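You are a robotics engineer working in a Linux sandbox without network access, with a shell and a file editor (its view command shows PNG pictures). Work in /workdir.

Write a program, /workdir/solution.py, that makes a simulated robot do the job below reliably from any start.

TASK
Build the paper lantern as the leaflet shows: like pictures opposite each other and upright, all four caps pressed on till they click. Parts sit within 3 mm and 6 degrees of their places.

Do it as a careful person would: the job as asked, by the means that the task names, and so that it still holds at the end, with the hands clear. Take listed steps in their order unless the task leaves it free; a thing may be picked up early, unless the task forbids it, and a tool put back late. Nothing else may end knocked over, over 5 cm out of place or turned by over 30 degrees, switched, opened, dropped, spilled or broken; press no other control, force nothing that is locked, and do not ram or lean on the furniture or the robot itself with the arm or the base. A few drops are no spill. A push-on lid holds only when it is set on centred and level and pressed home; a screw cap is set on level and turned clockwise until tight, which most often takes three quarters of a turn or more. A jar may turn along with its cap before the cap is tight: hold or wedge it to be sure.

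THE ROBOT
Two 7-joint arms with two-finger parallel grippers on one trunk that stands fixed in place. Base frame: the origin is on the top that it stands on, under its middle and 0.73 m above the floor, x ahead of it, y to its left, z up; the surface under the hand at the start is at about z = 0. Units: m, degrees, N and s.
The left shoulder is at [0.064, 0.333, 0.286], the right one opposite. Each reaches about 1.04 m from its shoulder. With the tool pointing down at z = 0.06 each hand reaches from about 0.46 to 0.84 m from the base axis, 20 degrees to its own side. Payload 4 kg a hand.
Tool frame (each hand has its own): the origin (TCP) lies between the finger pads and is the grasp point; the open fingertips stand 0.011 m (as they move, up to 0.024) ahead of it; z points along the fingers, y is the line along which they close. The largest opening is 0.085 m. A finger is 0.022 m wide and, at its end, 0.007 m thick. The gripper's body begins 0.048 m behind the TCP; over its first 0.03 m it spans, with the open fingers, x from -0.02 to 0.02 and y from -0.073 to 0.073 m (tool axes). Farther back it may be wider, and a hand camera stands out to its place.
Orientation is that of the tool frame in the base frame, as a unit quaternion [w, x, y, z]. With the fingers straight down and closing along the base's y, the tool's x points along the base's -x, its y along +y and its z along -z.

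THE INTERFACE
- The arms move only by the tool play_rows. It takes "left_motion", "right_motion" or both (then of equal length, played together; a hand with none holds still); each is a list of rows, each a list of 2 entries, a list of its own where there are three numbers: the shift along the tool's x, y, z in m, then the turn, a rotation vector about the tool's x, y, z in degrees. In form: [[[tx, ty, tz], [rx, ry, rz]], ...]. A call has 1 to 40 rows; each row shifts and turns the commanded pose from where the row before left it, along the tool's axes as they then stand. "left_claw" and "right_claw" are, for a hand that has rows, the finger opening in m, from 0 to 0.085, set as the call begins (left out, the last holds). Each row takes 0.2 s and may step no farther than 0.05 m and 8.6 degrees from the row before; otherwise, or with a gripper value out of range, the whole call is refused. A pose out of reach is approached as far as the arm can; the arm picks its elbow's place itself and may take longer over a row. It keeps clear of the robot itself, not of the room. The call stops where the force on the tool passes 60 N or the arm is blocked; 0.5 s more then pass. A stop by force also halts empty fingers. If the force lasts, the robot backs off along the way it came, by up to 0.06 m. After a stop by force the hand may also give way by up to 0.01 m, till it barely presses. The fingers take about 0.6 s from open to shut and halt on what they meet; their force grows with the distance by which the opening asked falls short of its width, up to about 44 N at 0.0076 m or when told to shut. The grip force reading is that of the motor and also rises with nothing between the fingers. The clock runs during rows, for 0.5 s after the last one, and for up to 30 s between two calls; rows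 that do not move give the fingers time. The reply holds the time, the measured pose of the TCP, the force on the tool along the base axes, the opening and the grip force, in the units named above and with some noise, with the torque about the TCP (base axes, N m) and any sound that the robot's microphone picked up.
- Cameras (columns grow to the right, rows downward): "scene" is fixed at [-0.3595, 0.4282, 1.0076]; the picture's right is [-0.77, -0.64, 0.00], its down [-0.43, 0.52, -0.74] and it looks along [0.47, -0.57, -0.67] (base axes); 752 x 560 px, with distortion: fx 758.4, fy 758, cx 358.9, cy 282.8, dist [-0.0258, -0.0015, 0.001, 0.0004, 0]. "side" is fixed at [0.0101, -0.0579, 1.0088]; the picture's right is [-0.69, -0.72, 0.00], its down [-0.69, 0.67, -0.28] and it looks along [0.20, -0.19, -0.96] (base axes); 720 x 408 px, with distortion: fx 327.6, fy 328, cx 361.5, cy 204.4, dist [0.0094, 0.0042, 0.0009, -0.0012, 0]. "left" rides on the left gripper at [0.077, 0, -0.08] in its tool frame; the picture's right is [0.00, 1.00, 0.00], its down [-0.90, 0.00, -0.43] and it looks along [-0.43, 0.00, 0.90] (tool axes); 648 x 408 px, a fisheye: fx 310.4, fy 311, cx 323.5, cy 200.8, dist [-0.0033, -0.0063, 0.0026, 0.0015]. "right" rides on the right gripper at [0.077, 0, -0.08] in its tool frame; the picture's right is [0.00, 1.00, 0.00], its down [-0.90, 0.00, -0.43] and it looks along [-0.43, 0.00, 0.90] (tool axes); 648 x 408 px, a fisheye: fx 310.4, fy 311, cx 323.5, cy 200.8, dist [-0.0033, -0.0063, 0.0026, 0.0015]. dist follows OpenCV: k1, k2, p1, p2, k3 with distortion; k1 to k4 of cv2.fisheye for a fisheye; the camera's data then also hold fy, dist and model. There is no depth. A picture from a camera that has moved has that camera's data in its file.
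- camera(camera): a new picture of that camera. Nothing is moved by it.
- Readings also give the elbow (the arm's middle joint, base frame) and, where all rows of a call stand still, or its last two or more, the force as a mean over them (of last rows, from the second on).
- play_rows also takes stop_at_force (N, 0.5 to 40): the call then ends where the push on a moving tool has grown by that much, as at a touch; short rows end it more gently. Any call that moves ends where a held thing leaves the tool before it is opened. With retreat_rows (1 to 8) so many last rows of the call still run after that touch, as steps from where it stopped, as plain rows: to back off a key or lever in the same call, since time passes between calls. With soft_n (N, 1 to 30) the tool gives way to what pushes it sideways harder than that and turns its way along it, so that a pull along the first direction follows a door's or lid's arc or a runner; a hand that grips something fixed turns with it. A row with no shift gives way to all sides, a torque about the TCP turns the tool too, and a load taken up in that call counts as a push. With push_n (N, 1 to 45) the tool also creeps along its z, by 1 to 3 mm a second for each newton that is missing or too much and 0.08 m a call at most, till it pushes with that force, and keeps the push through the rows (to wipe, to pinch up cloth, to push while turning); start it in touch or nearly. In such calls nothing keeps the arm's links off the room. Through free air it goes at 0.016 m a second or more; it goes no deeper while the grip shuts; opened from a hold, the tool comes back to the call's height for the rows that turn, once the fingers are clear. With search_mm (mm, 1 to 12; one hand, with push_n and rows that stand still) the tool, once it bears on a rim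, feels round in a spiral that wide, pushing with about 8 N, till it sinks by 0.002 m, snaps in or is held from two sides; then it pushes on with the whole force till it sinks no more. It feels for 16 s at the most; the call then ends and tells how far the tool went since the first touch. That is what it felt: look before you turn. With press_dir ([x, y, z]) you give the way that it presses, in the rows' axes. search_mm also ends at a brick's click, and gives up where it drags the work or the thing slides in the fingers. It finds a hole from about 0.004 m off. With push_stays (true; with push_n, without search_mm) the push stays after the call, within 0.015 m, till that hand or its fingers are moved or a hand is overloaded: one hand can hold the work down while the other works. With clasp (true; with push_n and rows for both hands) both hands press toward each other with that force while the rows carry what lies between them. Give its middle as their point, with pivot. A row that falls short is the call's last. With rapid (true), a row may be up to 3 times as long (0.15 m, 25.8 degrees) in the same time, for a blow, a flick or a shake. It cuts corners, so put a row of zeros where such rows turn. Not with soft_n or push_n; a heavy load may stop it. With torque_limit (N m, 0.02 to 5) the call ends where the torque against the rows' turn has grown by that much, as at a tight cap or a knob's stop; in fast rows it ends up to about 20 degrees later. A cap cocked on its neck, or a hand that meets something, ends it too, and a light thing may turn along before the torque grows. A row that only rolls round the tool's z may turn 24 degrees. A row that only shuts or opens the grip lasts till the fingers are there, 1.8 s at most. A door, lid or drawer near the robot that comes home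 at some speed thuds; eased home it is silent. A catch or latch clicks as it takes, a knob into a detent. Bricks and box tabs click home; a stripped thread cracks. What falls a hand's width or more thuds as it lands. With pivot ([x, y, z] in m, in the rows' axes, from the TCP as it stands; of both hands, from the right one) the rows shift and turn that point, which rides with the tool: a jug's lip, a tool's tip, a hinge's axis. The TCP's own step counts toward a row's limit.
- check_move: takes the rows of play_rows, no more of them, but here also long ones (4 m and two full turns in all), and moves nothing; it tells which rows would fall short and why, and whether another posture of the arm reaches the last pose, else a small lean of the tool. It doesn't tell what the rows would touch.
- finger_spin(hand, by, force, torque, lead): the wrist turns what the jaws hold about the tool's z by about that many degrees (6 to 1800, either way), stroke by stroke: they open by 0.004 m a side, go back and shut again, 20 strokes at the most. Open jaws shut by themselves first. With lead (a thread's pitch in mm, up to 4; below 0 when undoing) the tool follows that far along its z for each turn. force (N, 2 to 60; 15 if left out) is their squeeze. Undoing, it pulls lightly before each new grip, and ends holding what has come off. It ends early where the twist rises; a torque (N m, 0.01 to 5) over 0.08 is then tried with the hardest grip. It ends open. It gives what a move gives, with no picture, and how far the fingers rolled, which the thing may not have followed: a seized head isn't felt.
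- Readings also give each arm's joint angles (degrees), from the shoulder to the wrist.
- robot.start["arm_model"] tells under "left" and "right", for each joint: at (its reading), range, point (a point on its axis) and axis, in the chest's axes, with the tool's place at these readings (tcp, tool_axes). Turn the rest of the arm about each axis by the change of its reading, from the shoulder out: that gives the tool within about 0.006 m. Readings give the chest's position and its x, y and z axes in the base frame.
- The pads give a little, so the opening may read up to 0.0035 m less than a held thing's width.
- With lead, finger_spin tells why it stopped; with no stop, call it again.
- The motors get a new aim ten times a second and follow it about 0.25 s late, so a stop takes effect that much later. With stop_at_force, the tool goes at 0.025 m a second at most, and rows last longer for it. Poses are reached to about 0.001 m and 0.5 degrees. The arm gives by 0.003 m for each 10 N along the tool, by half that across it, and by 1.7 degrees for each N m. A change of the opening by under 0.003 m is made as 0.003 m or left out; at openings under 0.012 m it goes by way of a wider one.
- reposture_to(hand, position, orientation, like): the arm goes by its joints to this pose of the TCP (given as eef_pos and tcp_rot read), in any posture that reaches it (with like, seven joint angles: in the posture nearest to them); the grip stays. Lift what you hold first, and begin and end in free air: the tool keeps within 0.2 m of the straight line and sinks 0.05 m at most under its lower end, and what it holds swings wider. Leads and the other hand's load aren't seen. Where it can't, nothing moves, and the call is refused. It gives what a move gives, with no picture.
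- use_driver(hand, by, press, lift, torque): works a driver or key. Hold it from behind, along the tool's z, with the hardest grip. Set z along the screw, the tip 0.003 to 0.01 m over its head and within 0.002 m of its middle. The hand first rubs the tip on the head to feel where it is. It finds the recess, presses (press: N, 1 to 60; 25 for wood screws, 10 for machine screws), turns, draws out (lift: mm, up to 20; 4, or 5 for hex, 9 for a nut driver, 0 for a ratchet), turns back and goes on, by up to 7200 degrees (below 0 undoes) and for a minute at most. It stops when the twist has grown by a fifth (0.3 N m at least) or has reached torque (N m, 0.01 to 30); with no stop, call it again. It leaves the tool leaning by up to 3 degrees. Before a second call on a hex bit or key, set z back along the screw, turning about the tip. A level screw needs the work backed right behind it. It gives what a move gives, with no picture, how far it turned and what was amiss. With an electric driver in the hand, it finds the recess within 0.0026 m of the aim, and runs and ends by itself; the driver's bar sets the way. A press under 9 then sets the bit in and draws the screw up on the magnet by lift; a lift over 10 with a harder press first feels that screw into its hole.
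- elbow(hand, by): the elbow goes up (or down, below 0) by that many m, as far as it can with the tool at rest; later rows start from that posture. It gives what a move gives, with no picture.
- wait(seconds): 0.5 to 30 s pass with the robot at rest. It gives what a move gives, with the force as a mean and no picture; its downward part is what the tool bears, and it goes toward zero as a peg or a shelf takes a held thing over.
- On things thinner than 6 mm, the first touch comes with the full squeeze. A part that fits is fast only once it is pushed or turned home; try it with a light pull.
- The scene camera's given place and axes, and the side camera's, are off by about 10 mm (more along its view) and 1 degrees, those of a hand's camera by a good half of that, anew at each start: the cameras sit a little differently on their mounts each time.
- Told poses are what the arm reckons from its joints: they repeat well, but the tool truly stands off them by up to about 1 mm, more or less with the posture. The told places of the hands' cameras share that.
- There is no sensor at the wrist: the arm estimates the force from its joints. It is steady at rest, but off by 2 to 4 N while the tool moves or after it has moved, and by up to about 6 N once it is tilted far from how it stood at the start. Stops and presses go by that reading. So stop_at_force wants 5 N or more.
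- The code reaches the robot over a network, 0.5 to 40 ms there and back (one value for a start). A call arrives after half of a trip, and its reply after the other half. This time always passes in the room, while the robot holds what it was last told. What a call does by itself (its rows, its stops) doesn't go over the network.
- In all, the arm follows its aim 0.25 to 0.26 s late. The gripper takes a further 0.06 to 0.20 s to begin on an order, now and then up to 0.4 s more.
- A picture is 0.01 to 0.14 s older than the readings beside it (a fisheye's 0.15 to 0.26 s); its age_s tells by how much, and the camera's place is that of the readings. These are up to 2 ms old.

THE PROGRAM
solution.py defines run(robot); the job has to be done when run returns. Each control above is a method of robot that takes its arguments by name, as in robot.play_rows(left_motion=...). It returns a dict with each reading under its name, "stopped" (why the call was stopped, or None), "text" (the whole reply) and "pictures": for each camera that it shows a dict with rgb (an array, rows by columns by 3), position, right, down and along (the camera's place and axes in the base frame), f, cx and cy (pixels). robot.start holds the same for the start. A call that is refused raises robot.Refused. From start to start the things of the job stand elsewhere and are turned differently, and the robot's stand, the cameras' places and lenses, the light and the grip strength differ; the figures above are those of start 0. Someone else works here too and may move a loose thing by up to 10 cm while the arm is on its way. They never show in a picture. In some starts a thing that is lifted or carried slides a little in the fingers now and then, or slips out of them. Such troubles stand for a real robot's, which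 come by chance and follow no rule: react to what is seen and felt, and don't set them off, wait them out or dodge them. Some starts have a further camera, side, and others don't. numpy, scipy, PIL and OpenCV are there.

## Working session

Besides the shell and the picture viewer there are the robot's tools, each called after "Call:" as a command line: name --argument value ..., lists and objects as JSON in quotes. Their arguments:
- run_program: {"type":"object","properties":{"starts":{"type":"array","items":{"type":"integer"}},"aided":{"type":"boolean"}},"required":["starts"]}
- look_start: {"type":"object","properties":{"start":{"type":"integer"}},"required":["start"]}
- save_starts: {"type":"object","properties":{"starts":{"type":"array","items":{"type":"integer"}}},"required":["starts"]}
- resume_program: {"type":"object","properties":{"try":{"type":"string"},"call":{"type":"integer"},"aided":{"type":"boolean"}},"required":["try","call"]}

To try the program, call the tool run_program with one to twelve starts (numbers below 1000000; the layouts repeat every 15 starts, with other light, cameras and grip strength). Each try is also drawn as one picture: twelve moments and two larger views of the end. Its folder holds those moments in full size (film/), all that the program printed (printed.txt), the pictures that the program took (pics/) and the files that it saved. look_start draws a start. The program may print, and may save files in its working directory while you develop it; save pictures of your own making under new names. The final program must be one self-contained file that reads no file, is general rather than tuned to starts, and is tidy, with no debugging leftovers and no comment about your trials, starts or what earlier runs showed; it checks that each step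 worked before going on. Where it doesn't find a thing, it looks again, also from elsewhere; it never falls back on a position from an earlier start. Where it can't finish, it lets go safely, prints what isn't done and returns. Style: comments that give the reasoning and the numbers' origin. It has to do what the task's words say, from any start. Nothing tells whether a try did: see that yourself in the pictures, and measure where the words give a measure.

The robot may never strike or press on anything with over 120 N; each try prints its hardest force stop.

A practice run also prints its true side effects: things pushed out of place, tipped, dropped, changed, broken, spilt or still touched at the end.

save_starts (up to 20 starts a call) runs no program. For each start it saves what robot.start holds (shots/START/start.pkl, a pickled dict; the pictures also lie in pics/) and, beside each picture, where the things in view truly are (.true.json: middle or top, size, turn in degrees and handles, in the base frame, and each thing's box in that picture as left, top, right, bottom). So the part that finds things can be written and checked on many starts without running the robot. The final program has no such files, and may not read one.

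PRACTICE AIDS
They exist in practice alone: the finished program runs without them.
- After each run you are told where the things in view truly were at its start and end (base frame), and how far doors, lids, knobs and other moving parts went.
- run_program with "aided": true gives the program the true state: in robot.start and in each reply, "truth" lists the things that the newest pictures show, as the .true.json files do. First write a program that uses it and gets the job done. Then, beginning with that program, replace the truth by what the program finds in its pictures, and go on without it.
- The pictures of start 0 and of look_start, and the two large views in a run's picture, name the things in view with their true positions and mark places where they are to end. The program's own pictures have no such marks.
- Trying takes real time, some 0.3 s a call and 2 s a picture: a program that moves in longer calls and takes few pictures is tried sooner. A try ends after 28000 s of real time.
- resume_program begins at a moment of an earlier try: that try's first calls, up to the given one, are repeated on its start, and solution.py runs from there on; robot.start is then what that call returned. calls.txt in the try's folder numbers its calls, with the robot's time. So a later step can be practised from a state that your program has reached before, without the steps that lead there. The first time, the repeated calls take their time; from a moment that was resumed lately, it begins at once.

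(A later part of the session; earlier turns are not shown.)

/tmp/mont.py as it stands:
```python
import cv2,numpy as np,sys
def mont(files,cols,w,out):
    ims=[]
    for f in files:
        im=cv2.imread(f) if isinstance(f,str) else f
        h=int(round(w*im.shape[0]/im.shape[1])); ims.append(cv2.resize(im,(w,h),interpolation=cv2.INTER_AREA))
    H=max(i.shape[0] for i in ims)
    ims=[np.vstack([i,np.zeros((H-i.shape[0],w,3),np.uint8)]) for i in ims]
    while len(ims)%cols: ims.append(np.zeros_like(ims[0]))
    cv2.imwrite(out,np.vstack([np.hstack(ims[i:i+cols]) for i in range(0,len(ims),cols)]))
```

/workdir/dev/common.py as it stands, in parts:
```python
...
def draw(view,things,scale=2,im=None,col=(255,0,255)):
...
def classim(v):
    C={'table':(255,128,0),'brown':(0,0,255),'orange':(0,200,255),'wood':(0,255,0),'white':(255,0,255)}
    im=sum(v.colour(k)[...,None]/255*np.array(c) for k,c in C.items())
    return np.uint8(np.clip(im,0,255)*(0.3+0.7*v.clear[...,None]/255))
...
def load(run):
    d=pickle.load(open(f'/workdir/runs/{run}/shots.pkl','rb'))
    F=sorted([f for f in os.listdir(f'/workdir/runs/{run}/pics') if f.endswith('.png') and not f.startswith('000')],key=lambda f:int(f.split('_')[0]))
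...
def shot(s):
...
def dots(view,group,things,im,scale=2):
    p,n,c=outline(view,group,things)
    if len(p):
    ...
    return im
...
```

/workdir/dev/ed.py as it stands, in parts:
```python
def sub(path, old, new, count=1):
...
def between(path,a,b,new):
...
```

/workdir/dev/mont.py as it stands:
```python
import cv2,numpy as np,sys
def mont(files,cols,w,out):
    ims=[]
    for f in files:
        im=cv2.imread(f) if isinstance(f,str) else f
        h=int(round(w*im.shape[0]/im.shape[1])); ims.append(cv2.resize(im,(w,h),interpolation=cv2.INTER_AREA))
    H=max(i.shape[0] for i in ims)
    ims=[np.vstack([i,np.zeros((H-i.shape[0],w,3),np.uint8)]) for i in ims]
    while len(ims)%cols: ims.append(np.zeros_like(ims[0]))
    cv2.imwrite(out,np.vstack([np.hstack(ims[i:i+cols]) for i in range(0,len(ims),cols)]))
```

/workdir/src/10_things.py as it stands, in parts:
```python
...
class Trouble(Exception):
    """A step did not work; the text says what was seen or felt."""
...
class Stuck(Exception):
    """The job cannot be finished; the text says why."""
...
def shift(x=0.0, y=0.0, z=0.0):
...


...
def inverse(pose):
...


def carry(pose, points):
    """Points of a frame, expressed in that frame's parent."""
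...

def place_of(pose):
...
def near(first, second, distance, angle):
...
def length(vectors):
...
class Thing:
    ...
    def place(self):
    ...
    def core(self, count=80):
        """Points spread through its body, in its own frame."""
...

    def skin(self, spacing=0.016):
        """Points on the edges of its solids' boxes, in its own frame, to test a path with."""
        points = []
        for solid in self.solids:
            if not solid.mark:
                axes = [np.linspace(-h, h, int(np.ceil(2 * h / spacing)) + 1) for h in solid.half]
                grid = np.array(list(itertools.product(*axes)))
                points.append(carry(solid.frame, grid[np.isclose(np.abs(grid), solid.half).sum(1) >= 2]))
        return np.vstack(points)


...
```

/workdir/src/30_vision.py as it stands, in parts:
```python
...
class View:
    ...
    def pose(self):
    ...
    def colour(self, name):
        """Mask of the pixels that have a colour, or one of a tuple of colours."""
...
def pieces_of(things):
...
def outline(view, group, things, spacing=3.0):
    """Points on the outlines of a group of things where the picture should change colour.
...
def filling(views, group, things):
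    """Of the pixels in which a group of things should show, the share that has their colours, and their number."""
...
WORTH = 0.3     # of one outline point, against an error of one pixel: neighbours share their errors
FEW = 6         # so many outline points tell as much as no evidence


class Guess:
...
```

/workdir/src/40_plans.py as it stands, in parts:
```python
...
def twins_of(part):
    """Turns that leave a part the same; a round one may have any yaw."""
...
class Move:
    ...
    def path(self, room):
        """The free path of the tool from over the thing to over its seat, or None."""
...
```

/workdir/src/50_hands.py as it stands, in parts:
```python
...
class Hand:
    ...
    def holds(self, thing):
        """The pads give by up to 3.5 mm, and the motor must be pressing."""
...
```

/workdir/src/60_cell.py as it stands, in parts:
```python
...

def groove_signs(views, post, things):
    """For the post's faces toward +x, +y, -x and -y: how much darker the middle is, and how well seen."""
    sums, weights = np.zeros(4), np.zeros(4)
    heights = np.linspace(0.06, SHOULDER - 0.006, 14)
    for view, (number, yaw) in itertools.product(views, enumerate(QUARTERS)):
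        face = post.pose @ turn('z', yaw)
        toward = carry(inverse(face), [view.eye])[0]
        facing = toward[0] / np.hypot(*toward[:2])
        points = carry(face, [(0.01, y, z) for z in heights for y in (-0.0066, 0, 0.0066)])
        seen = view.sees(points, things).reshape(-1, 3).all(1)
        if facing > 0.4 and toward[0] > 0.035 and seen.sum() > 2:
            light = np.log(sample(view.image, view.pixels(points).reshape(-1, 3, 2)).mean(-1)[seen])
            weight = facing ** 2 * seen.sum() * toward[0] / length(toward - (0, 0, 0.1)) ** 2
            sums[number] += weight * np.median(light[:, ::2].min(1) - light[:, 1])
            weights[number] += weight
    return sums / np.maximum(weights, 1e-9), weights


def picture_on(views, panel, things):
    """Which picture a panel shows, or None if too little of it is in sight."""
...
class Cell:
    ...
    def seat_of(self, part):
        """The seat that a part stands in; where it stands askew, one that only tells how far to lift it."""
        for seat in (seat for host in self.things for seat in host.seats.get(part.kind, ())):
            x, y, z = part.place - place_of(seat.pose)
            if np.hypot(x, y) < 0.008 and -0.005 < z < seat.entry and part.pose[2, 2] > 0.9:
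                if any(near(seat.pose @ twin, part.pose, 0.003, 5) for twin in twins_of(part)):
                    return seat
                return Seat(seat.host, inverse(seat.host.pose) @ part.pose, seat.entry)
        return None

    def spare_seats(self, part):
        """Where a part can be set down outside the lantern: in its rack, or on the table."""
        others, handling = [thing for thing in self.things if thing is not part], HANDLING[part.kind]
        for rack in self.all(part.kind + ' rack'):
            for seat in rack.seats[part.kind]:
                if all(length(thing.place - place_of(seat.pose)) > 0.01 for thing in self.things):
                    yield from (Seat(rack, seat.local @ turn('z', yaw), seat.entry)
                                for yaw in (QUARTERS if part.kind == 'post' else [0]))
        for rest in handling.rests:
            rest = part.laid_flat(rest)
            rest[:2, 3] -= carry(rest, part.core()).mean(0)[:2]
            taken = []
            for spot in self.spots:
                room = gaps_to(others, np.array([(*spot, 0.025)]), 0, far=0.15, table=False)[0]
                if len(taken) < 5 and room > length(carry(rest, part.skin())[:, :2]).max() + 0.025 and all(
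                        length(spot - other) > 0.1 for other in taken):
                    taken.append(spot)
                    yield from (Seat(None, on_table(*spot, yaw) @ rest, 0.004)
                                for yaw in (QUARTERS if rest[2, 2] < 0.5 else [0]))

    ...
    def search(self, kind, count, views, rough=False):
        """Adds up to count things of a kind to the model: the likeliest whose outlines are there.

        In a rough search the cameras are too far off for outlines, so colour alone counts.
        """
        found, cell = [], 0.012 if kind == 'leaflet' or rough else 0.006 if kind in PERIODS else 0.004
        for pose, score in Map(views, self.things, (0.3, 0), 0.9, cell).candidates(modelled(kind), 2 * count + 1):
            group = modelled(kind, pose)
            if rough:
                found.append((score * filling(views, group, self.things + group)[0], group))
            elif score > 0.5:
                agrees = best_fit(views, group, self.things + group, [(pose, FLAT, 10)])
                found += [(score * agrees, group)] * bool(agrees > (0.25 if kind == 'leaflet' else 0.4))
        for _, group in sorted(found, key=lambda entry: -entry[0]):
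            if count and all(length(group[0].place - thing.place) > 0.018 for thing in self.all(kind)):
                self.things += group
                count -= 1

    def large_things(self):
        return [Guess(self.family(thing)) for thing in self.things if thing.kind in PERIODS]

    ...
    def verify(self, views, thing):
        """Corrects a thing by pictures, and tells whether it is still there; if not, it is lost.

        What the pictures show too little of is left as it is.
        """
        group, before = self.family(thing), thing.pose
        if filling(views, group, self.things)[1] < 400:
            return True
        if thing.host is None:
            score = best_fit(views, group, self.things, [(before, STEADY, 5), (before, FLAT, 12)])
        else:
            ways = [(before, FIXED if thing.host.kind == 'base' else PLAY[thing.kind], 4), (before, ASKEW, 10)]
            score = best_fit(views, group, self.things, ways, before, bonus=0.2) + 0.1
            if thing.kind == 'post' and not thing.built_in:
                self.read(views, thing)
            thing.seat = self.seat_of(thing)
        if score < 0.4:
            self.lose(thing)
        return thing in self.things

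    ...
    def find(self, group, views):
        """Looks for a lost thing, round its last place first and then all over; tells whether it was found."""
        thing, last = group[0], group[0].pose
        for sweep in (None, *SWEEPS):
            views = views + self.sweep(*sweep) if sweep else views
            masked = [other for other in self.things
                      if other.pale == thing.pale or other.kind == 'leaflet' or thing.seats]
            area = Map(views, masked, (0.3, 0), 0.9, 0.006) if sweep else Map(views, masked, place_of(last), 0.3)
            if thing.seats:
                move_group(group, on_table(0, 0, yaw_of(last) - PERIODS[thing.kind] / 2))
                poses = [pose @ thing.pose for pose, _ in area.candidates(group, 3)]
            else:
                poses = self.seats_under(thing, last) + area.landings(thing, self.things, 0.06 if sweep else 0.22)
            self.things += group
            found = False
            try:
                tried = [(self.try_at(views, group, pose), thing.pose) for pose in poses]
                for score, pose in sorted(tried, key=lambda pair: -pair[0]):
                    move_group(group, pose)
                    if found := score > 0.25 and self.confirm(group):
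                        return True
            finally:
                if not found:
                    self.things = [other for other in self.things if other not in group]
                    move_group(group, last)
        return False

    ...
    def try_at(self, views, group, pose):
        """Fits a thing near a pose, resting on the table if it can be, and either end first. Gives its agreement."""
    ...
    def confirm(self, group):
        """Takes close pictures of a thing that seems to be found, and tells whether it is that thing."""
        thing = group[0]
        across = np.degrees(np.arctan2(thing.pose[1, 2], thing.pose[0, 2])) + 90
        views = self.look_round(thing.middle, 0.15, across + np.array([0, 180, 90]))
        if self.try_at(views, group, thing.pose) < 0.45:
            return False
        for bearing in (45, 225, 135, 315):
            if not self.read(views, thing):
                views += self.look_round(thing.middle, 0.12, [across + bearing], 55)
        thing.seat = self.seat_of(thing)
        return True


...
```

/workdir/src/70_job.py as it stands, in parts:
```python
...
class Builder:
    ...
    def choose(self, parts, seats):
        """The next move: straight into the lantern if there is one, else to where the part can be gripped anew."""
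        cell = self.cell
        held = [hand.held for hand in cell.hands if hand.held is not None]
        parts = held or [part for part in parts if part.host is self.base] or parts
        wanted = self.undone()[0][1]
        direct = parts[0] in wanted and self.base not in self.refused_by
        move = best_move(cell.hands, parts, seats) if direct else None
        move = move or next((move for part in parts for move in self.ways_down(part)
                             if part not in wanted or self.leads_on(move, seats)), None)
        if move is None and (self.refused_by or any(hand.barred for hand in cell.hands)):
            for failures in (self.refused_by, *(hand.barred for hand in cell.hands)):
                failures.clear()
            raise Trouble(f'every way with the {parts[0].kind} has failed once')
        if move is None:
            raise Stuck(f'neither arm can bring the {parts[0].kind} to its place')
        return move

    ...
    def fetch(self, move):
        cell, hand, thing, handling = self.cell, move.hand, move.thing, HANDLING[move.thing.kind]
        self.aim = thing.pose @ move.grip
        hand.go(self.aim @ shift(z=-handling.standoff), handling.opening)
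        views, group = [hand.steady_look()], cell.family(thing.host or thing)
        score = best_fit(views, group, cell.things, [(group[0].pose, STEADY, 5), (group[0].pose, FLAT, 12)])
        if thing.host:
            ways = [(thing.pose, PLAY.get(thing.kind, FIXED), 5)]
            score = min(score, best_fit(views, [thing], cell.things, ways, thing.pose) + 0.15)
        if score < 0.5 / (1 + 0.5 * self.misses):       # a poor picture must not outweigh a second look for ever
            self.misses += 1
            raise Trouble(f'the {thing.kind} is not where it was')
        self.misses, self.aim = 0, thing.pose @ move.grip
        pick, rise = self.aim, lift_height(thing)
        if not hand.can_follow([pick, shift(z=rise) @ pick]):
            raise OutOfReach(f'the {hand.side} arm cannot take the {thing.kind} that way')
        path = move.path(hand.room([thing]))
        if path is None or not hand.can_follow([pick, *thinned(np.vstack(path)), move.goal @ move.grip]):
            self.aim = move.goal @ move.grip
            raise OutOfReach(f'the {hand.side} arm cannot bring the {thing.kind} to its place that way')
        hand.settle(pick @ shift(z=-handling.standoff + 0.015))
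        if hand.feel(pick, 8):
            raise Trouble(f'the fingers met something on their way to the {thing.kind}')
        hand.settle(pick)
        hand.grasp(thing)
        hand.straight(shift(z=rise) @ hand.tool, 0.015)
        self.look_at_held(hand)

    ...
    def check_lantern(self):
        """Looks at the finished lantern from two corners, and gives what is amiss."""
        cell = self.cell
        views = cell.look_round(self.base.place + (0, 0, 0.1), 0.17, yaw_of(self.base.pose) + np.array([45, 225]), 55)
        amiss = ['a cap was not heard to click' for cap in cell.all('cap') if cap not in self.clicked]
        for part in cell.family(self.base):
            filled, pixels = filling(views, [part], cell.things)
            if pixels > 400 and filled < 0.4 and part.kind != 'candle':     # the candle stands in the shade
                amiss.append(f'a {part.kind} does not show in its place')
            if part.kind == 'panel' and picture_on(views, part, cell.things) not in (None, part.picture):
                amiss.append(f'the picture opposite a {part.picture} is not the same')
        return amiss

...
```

View /tmp/v.png

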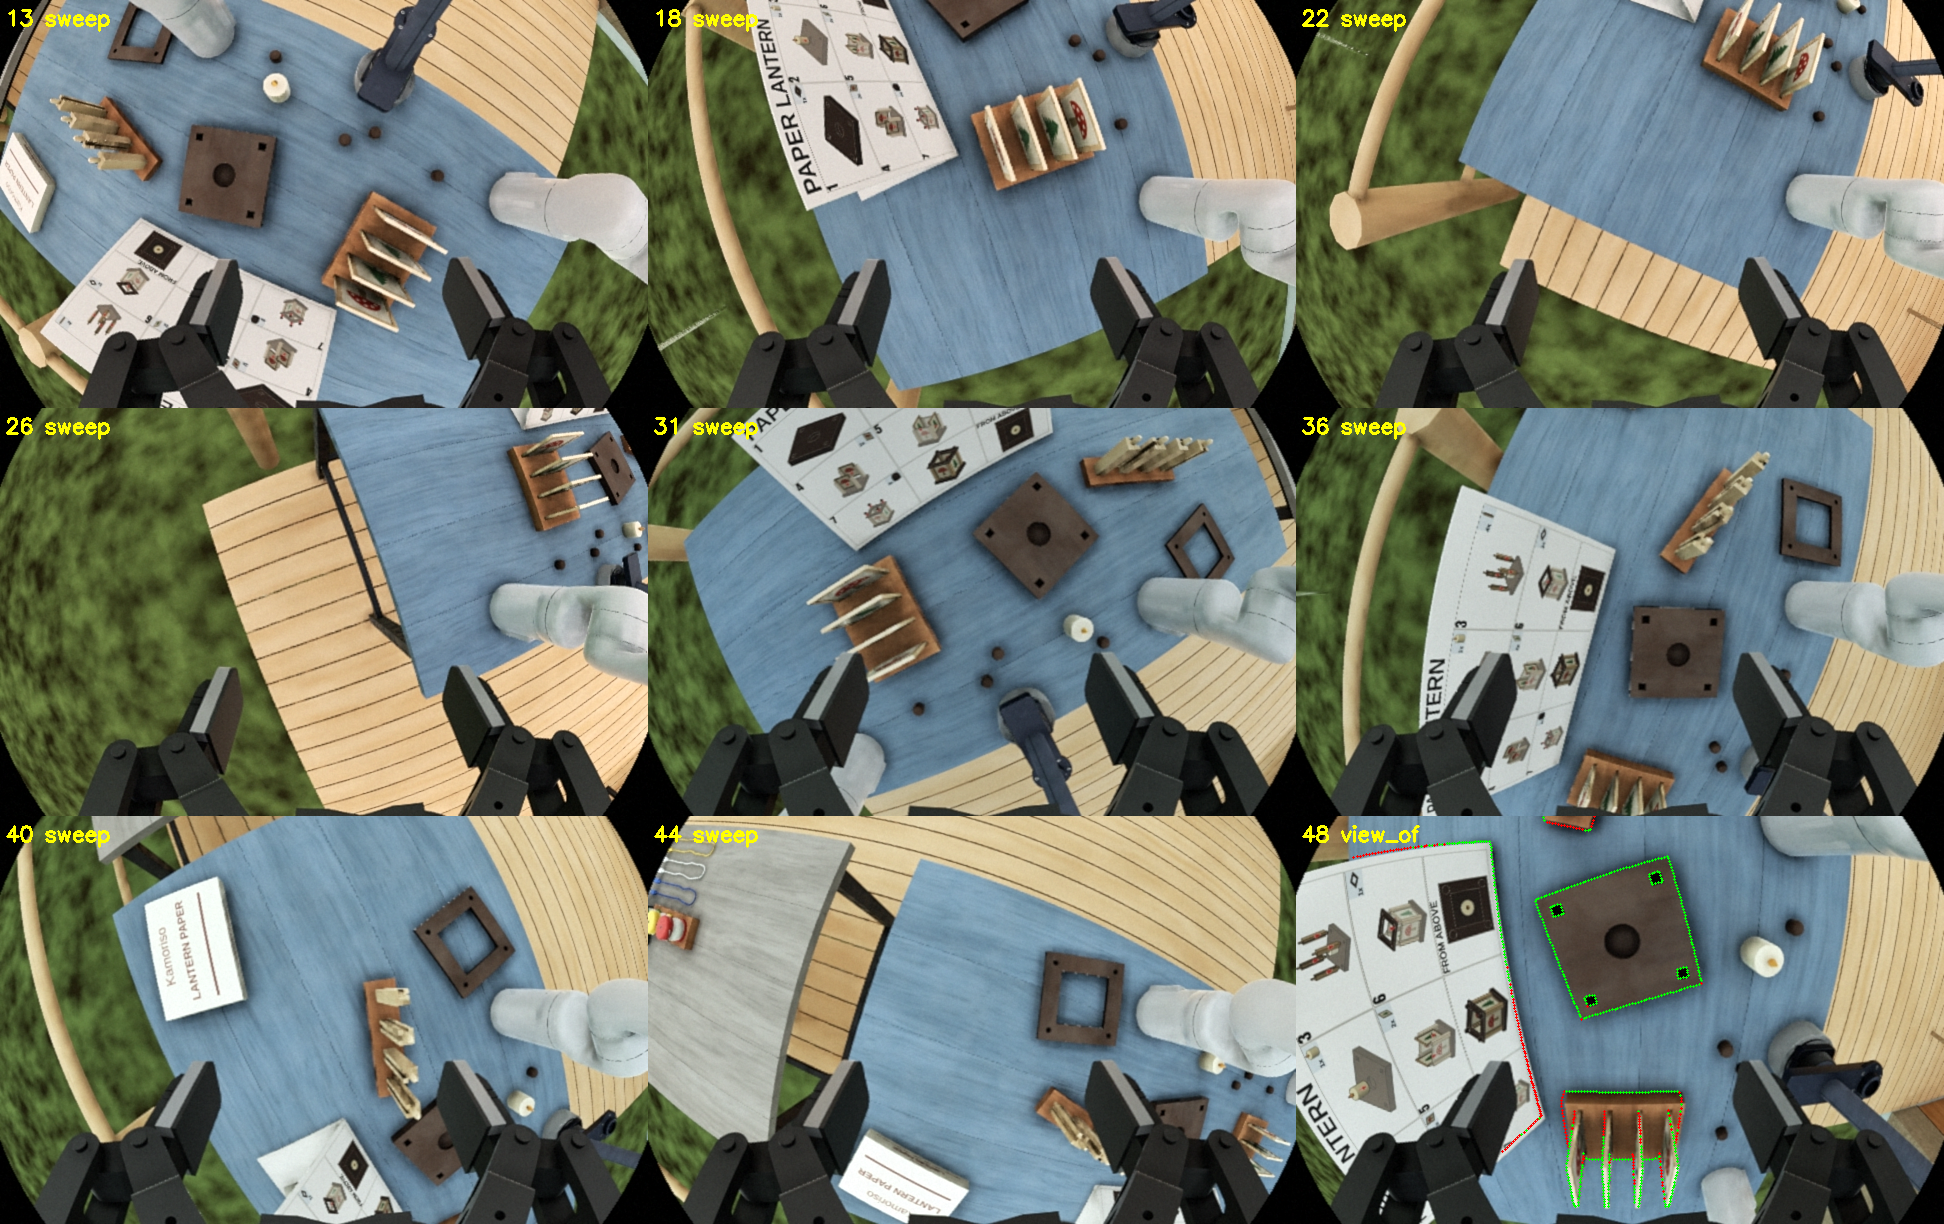

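```bash
cd /workdir; grep -v "^END" runs/019_start25/printed.txt | grep -n "cap" | cut -c1-150 | head -60
```

```text
96:MOVE [519] t=710 right cap [-0.016 -0.348  0.   ] cost 102 lean 45/45 cpu 1.9
97:    [523] fetch cap(1) 0.19 by [0. 0. 0.] 0.0 err [1.1 0.7 0. ] 0.1 t0 
98:Going on after this: the cap is not where it was
99:    [545] best_fit cap(1) 0.74 by [0.7 0.2 0. ] 0.0 err [0.6 1.5 0. ] -0.0 t0 
100:    [545] best_fit cap(1) 0.82 by [0.6 0.3 0. ] 0.0 err [0.7 0.7 0. ] -0.2 t0 
101:MOVE [545] t=786 right cap [-0.016 -0.348  0.   ] cost 102 lean 45/45 cpu 1.8
102:    [553] fetch cap(1) 0.17 by [0. 0. 0.] 0.0 err [1.1 0.7 0. ] 0.1 t0 
103:Going on after this: the cap is not where it was
104:    [575] best_fit cap(1) 0.73 by [-0.  -0.1  0. ] 0.0 err [0.6 1.4 0. ] -0.0 t0 
105:    [575] best_fit cap(1) 0.84 by [0.1 0.1 0. ] 0.0 err [0.7 0.8 0. ] -0.2 t0 
106:MOVE [575] t=858 right cap [-0.016 -0.348  0.   ] cost 102 lean 45/45 cpu 1.0
107:    [583] fetch cap(1) 0.19 by [0. 0. 0.] 0.0 err [1.1 0.7 0. ] 0.1 t0 
108:Going on after this: the cap is not where it was
109:    [605] best_fit cap(1) 0.79 by [0.2 0.1 0. ] 0.0 err [0.8 1.5 0. ] -0.1 t0 
110:    [605] best_fit cap(1) 0.87 by [0.1 0.  0. ] 0.0 err [0.8 0.8 0. ] -0.2 t0 
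111:MOVE [605] t=930 right cap [-0.016 -0.348  0.   ] cost 102 lean 45/45 cpu 1.0
112:    [613] fetch cap(1) 0.19 by [0. 0. 0.] 0.0 err [1.1 0.7 0. ] 0.1 t0 
113:Going on after this: the cap is not where it was
114:    [634] best_fit cap(1) 0.80 by [-0.   0.1  0. ] 0.0 err [0.8 1.6 0. ] -0.1 t0 
115:    [634] best_fit cap(1) 0.85 by [-0.   0.1  0. ] 0.0 err [0.8 0.9 0. ] -0.2 t0 
116:MOVE [634] t=998 right cap [-0.016 -0.348  0.   ] cost 102 lean 45/45 cpu 1.0
117:    [642] fetch cap(1) 0.19 by [0. 0. 0.] 0.0 err [1.1 0.7 0. ] 0.1 t0 
118:    [657] look_at_held cap(1) 0.00 by [ 0.  0. -0.] 0.0 err [ 1.7  0.5 -0.6] 0.1 t1 
119:    [661] look_at_held cap(1) 0.87 by [ 0.   0.  -0.2] 0.1 err [-1.1 -0.6  0.3] 0.1 t1 
122:    [674] best_fit cap(1) 0.73 by [ 0.  0. -0.] 0.0 err [ 0.7  0.5 -2. ] 0.3 t0 
124:MOVE [690] t=1063 right cap [-0.003 -0.25   0.   ] cost 92 lean 45/45 cpu 1.1
125:    [694] fetch cap(1) 0.95 by [-1.8 -0.4  0. ] 0.0 err [-1.   0.5  0. ] -0.2 t0 
126:    [709] look_at_held cap(1) 0.86 by [-0.   0.  -0.1] 0.0 err [-1.5  0.3 -0.5] -0.2 t1 
127:    [713] look_at_held cap(1) 0.84 by [ 0.  -0.   0.4] 0.0 err [-0.7  1.3 -0.1] 0.3 t1 
130:    [729] best_fit cap(1) 0.93 by [ 0.5 -0.2  1.1] 0.2 err [-0.2  0.6 -0.9] -0.5 t0 
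132:MOVE [745] t=1130 left cap [ 0.07  -0.153  0.   ] cost 1 lean 0/0 cpu 1.6
133:    [753] fetch cap(1) 0.86 by [-0.  -0.3  0. ] 0.0 err [0.7 1.3 0. ] -0.1 t0 
134:    [768] look_at_held cap(1) 0.93 by [-0.   0.   0.4] 0.1 err [0.9 0.8 0.8] -0.1 t0 
135:    [772] look_at_held cap(1) 0.76 by [0.  0.2 0.4] 0.0 err [1.  1.5 0.9] 0.5 t0 
138:    [788] best_fit cap(1) 0.79 by [-0.2  0.7  2.9] 0.3 err [0.5 1.9 0.9] 0.2 t0 
139:Going on after this: the cap does not sit right
142:    [800] best_fit cap(1) 0.79 by [-0. -0.  0.] 0.0 err [0.2 1.7 0.9] 0.2 t0 
143:Cannot finish: neither arm can bring the cap to its place
144:Not done: put in 2 cap
```

```bash
cd /workdir; cat > /tmp/v4.py <<'E'
import sys; sys.path.insert(0,'/workdir/dev')
from common import *
S=load(sys.argv[1]); ims=[]
for n in map(int,sys.argv[2:]):
    v,T=shot(S[n]); im=v.rgb[:,:,::-1].copy()
    ims.append(np.hstack([draw(v,[t for t in T if t.kind=='cap'],1,dots(v,T,T,im,1)),classim(v)]))
    print(n,v.useful,[np.round(filling([v],[t],T),2) for t in T if t.kind=='cap'])
cv2.imwrite('/tmp/v.png',np.vstack(ims))
E
python /tmp/v4.py 019_start25 523 657 788
```

```text
523 True [array([  0.86, 240.06], dtype=float32), array([0., 0.], dtype=float32), array([  0.89, 896.  ], dtype=float32), array([0.01, 0.13], dtype=float32)]
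657 True [array([  0.98, 448.  ], dtype=float32), array([0., 0.], dtype=float32), array([   0.93, 1232.  ], dtype=float32), array([0., 0.], dtype=float32)]
788 True [array([  0.94, 816.  ], dtype=float32), array([  0.88, 128.  ], dtype=float32), array([  0.88, 352.  ], dtype=float32), array([0., 0.], dtype=float32)]
```

View /tmp/v.png

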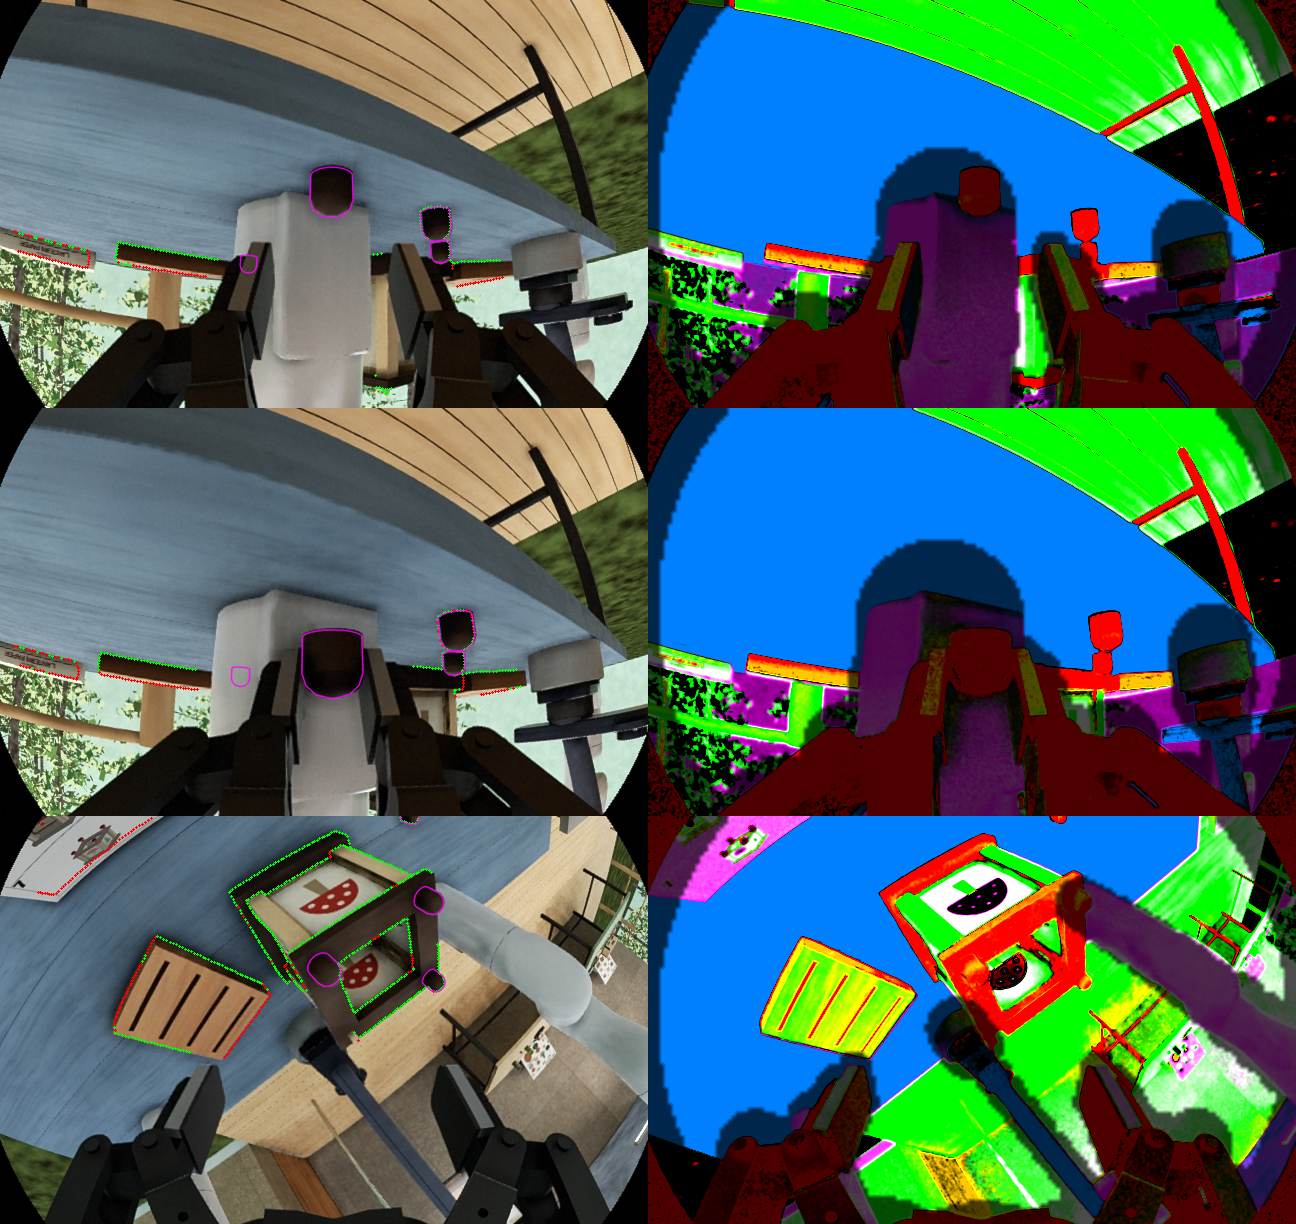

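```bash
cd /workdir; grep -B6 -A8 "base is not where" runs/019_start23/printed.txt | cut -c1-150; n=$(grep -B1 "base is not where" runs/019_start23/printed.txt | head -1 | sed 's/.*\[\([0-9]*\)\] look.*/\1/'); python /tmp/v4.py 019_start23 $n
```

```text
    [480] best_fit panel(1) 0.98 by [-0.2  0.4  2.3] 0.6 err [-0.6  0.3  2.3] 0.4 t0 fir
MOVE [480] t=616 right crown [ 0.166 -0.622  0.   ] cost 11 lean 0/0 cpu 1.5
    [488] fetch crown(1) 0.97 by [0.2 0.7 0. ] 0.0 err [ 0.5 -0.3  0.1] -0.3 t0 
    [503] look_at_held crown(1) 0.94 by [0.2 0.2 0.5] 0.2 err [0.4 0.9 0.3] -0.2 t0 
    [507] look_at_held crown(1) 0.87 by [0.5 0.4 0.1] 0.2 err [0.2 0.3 0.3] 0.1 t0 
    [507] look_at_held base(10) 0.23 by [0.1 0.2 0. ] 0.0 err [-0.1  0.   0.1] 0.0 t0 
Going on after this: the base is not where it was
    [525] best_fit panel rack(1) 0.56 by [0.3 0.9 0. ] 0.1 err [0.3 1.  0. ] -0.4 t0 
    [525] best_fit base(10) 0.63 by [-0.2  0.   0. ] 0.0 err [-0.3  0.1  0.1] 0.1 t0 
    [525] best_fit cap(1) 0.79 by [-0.2 -0.   0. ] 0.0 err [-0.1  0.2  0. ] -0.0 t0 
    [525] best_fit cap(1) 0.78 by [-0.3 -0.1  0. ] 0.0 err [-0.9  0.9  0. ] 0.1 t0 
MOVE [525] t=684 right crown [ 0.09  -0.68   0.425] cost 12 lean 0/0 cpu 0.0
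    [533] look_at_held crown(1) 0.83 by [ 1.   0.4 -0.3] 0.3 err [-0.2  0.   0.6] 0.2 t0 
    [533] look_at_held base(10) 0.45 by [0.2 0.1 0. ] 0.0 err [-0.1  0.1  0.1] 0.0 t0 
  [538] t=708.0 play_rows stopped in row 8 (right hand): the force on the tool changed [] [0.1485, -0.1177, 0.1832] F [-0.5, 0.3, 1.7] 0.03 26.9
507 True [array([0., 0.]), array([0., 0.]), array([0., 0.]), array([0., 0.], dtype=float32)]
```

View /tmp/v.png

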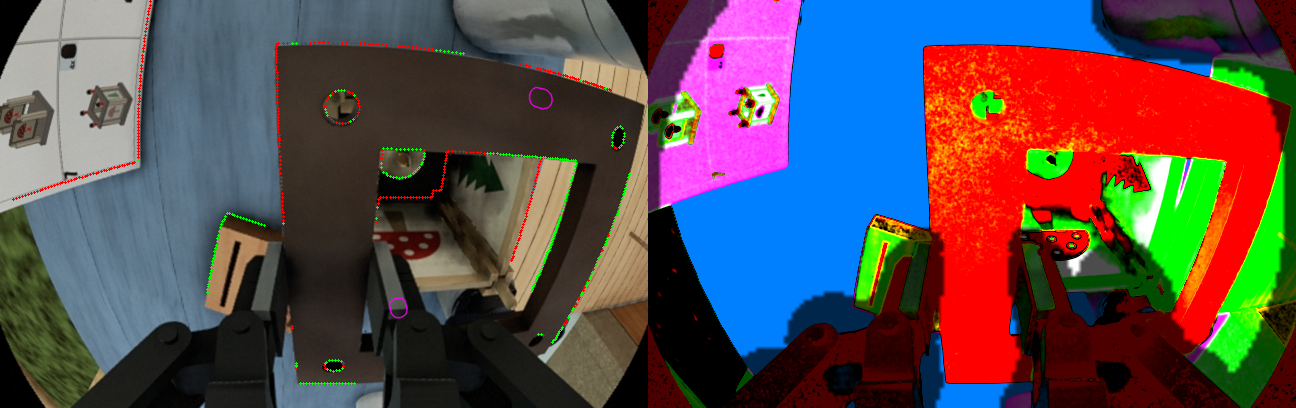

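```bash
cd /workdir; ls runs/019_start23 runs/019_start23/film | head -30; cat dev/ed.py dev/build.sh
python - <<'E'
import sys; sys.path.insert(0,'dev')
from ed import *
sub(T,'''    def skin(self, spacing=0.016):''','''    def overlaps(self, things):
        """Whether a good share of its body lies within other things."""
        inside = [solid.holds(carry(inverse(other.pose) @ self.pose, self.core()))
                  for other in things if other is not self for solid in other.solids]
        return bool(inside) and np.any(inside, 0).mean() > 0.2

    def skin(self, spacing=0.016):''')
sub(C,'''                found += [(score * agrees, group)] * bool(agrees > (0.25 if kind == 'leaflet' else 0.4))
''','''                if agrees > (0.25 if kind == 'leaflet' else 0.4) and self.stands_out(views, group):
                    found.append((score ** 2 * agrees, group))
''')
sub(C,'''    def large_things(self):''','''    def stands_out(self, views, group):
        """Whether a find has room and an outline of its own; else it may be a piece of something of its colour."""
        things = [thing for thing in self.things if thing not in group] + group
        has_room = self.seat_of(group[0]) is not None or not group[0].overlaps(things[:-len(group)])
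        return has_room and sum(len(outline(view, group, things)[0]) for view in views) > 4 * FEW

    def large_things(self):''')
sub(C,'''        if self.try_at(views, group, thing.pose) < 0.45:
''','''        if self.try_at(views, group, thing.pose) < 0.45 or not self.stands_out(views, group):
''')
sub(C,'''                    if found := score > 0.25 and self.confirm(group):
''','''                    if found := score > 0.25 and not thing.overlaps(self.things) and self.confirm(group):
''')
sub(C,'''                if any(near(seat.pose @ twin, part.pose, 0.003, 5) for twin in twins_of(part)):
''','''                proud = shift(z=np.clip(z, 0, 0.003) * (part.kind == 'cap'))        # until it is pressed
                if any(near(proud @ seat.pose @ twin, part.pose, 0.003, 5) for twin in twins_of(part)):
''')
sub(V,'''FEW = 6         # so many outline points tell as much as no evidence
''','''FEW = 6         # so many outline points tell as much as no evidence
SPECK = 400     # so few pixels of a thing tell nothing about it
''')
sub(C,'''[1] < 400:''','''[1] < SPECK:''')
sub(J,'''pixels > 400 and''','''pixels > SPECK and''')
sub(J,'''        if score < 0.5 / (1 + 0.5 * self.misses):       # a poor picture must not outweigh a second look for ever
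''','''        # A poor picture must not outweigh a second look for ever.
        if score < 0.5 / (1 + 0.5 * self.misses) and filling(views, group, cell.things)[1] > SPECK:
''')
E
grep -n "overlaps" src/*.py
```

```text
runs/019_start23:
calls.txt
film
film.png
log.txt
pics
printed.txt
shots.pkl
solution.py

runs/019_start23/film:
00_0s.png
01_46s.png
02_87s.png
03_113s.png
04_182s.png
05_260s.png
06_359s.png
07_499s.png
08_688s.png
09_806s.png
10_941s.png
11_1016s.png
def sub(path, old, new, count=1):
    path='/workdir/src/'+path if not path.startswith(('/','dev')) else path
    s=open(path).read()
    assert s.count(old)>=1,(path,old[:70])
    open(path,'w').write(s.replace(old,new,count))
def between(path,a,b,new):
    path='/workdir/src/'+path if not path.startswith(('/','dev')) else path
    s=open(path).read(); i=s.index(a); j=s.index(b,i) if b else len(s)
    open(path,'w').write(s[:i]+new+s[j:])
T,A,V,P,H,C,J='10_things.py 20_arms.py 30_vision.py 40_plans.py 50_hands.py 60_cell.py 70_job.py'.split()
#!/bin/bash
# usage: build.sh [extra file appended]
cd /workdir; cat src/[0-9]*.py "$@" > solution.py; python -c "import ast;ast.parse(open('solution.py').read())"
src/10_things.py:263:    def overlaps(self, things):
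src/60_cell.py:157:        has_room = self.seat_of(group[0]) is not None or not group[0].overlaps(things[:-len(group)])
src/60_cell.py:304:                    if found := score > 0.25 and not thing.overlaps(self.things) and self.confirm(group):
```

```bash
cd /workdir; python - <<'E'
import sys; sys.path.insert(0,'dev')
from ed import *
between(T,'    def overlaps(self, things):','    def skin(','')
between(C,'    def stands_out(self, views, group):','    def large_things(self):','')
sub(C,'''    def spare_seats(self, part):''','''    def has_room(self, thing):
        """Whether a thing can be where it is thought to be: in a seat, or for the most part outside of all others."""
        inside = [solid.holds(carry(inverse(other.pose) @ thing.pose, thing.core()))
                  for other, solid in pieces_of(self.things) if other is not thing]
        return not inside or np.any(inside, 0).mean() < 0.2 or self.seat_of(thing) is not None

    def stands_out(self, views, group):
        """Whether a find has room and an outline of its own; else it may be a piece of something of its colour."""
        things = [thing for thing in self.things if thing not in group] + group
        return self.has_room(group[0]) and sum(len(outline(view, group, things)[0]) for view in views) > 4 * FEW

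    def spare_seats(self, part):''')
sub(C,'not thing.overlaps(self.things) and','self.has_room(thing) and')
sub(J,'''        if move is None:
            raise Stuck(f'neither arm can bring''','''        if move is None and parts[0].host is self.base:
            parts[0].seat = min(seats, key=lambda seat: length(place_of(seat.pose) - parts[0].place))
            raise Trouble(f'the {parts[0].kind} cannot be gripped again and stays as it is')
        if move is None:
            raise Stuck(f'neither arm can bring''')
sub(J,'''            if part.kind == 'panel' and picture_on(views''','''            if part.host is self.base and not stands_in(part, part.seat):
                amiss.append(f'a {part.kind} sits askew')
            if part.kind == 'panel' and picture_on(views''')
between(C,"                proud = shift(","                    return seat\n","                if stands_in(part, seat):\n")
sub(C,'''def groove_signs(''','''def stands_in(part, seat):
    """Whether a part sits right in a seat. A cap stands up to 3 mm proud until it is pressed."""
    proud = shift(z=np.clip(part.place[2] - seat.pose[2, 3], 0, 0.003) * (part.kind == 'cap'))
    return any(near(proud @ seat.pose @ twin, part.pose, 0.003, 5) for twin in twins_of(part))


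def groove_signs(''')
E
dev/build.sh dev/trace.py; sed -n '/def seat_of/,/return None/p' src/60_cell.py
```

```text
    def seat_of(self, part):
        """The seat that a part stands in; where it stands askew, one that only tells how far to lift it."""
        for seat in (seat for host in self.things for seat in host.seats.get(part.kind, ())):
            x, y, z = part.place - place_of(seat.pose)
            if np.hypot(x, y) < 0.008 and -0.005 < z < seat.entry and part.pose[2, 2] > 0.9:
                if stands_in(part, seat):
                    return seat
                return Seat(seat.host, inverse(seat.host.pose) @ part.pose, seat.entry)
        return None
```

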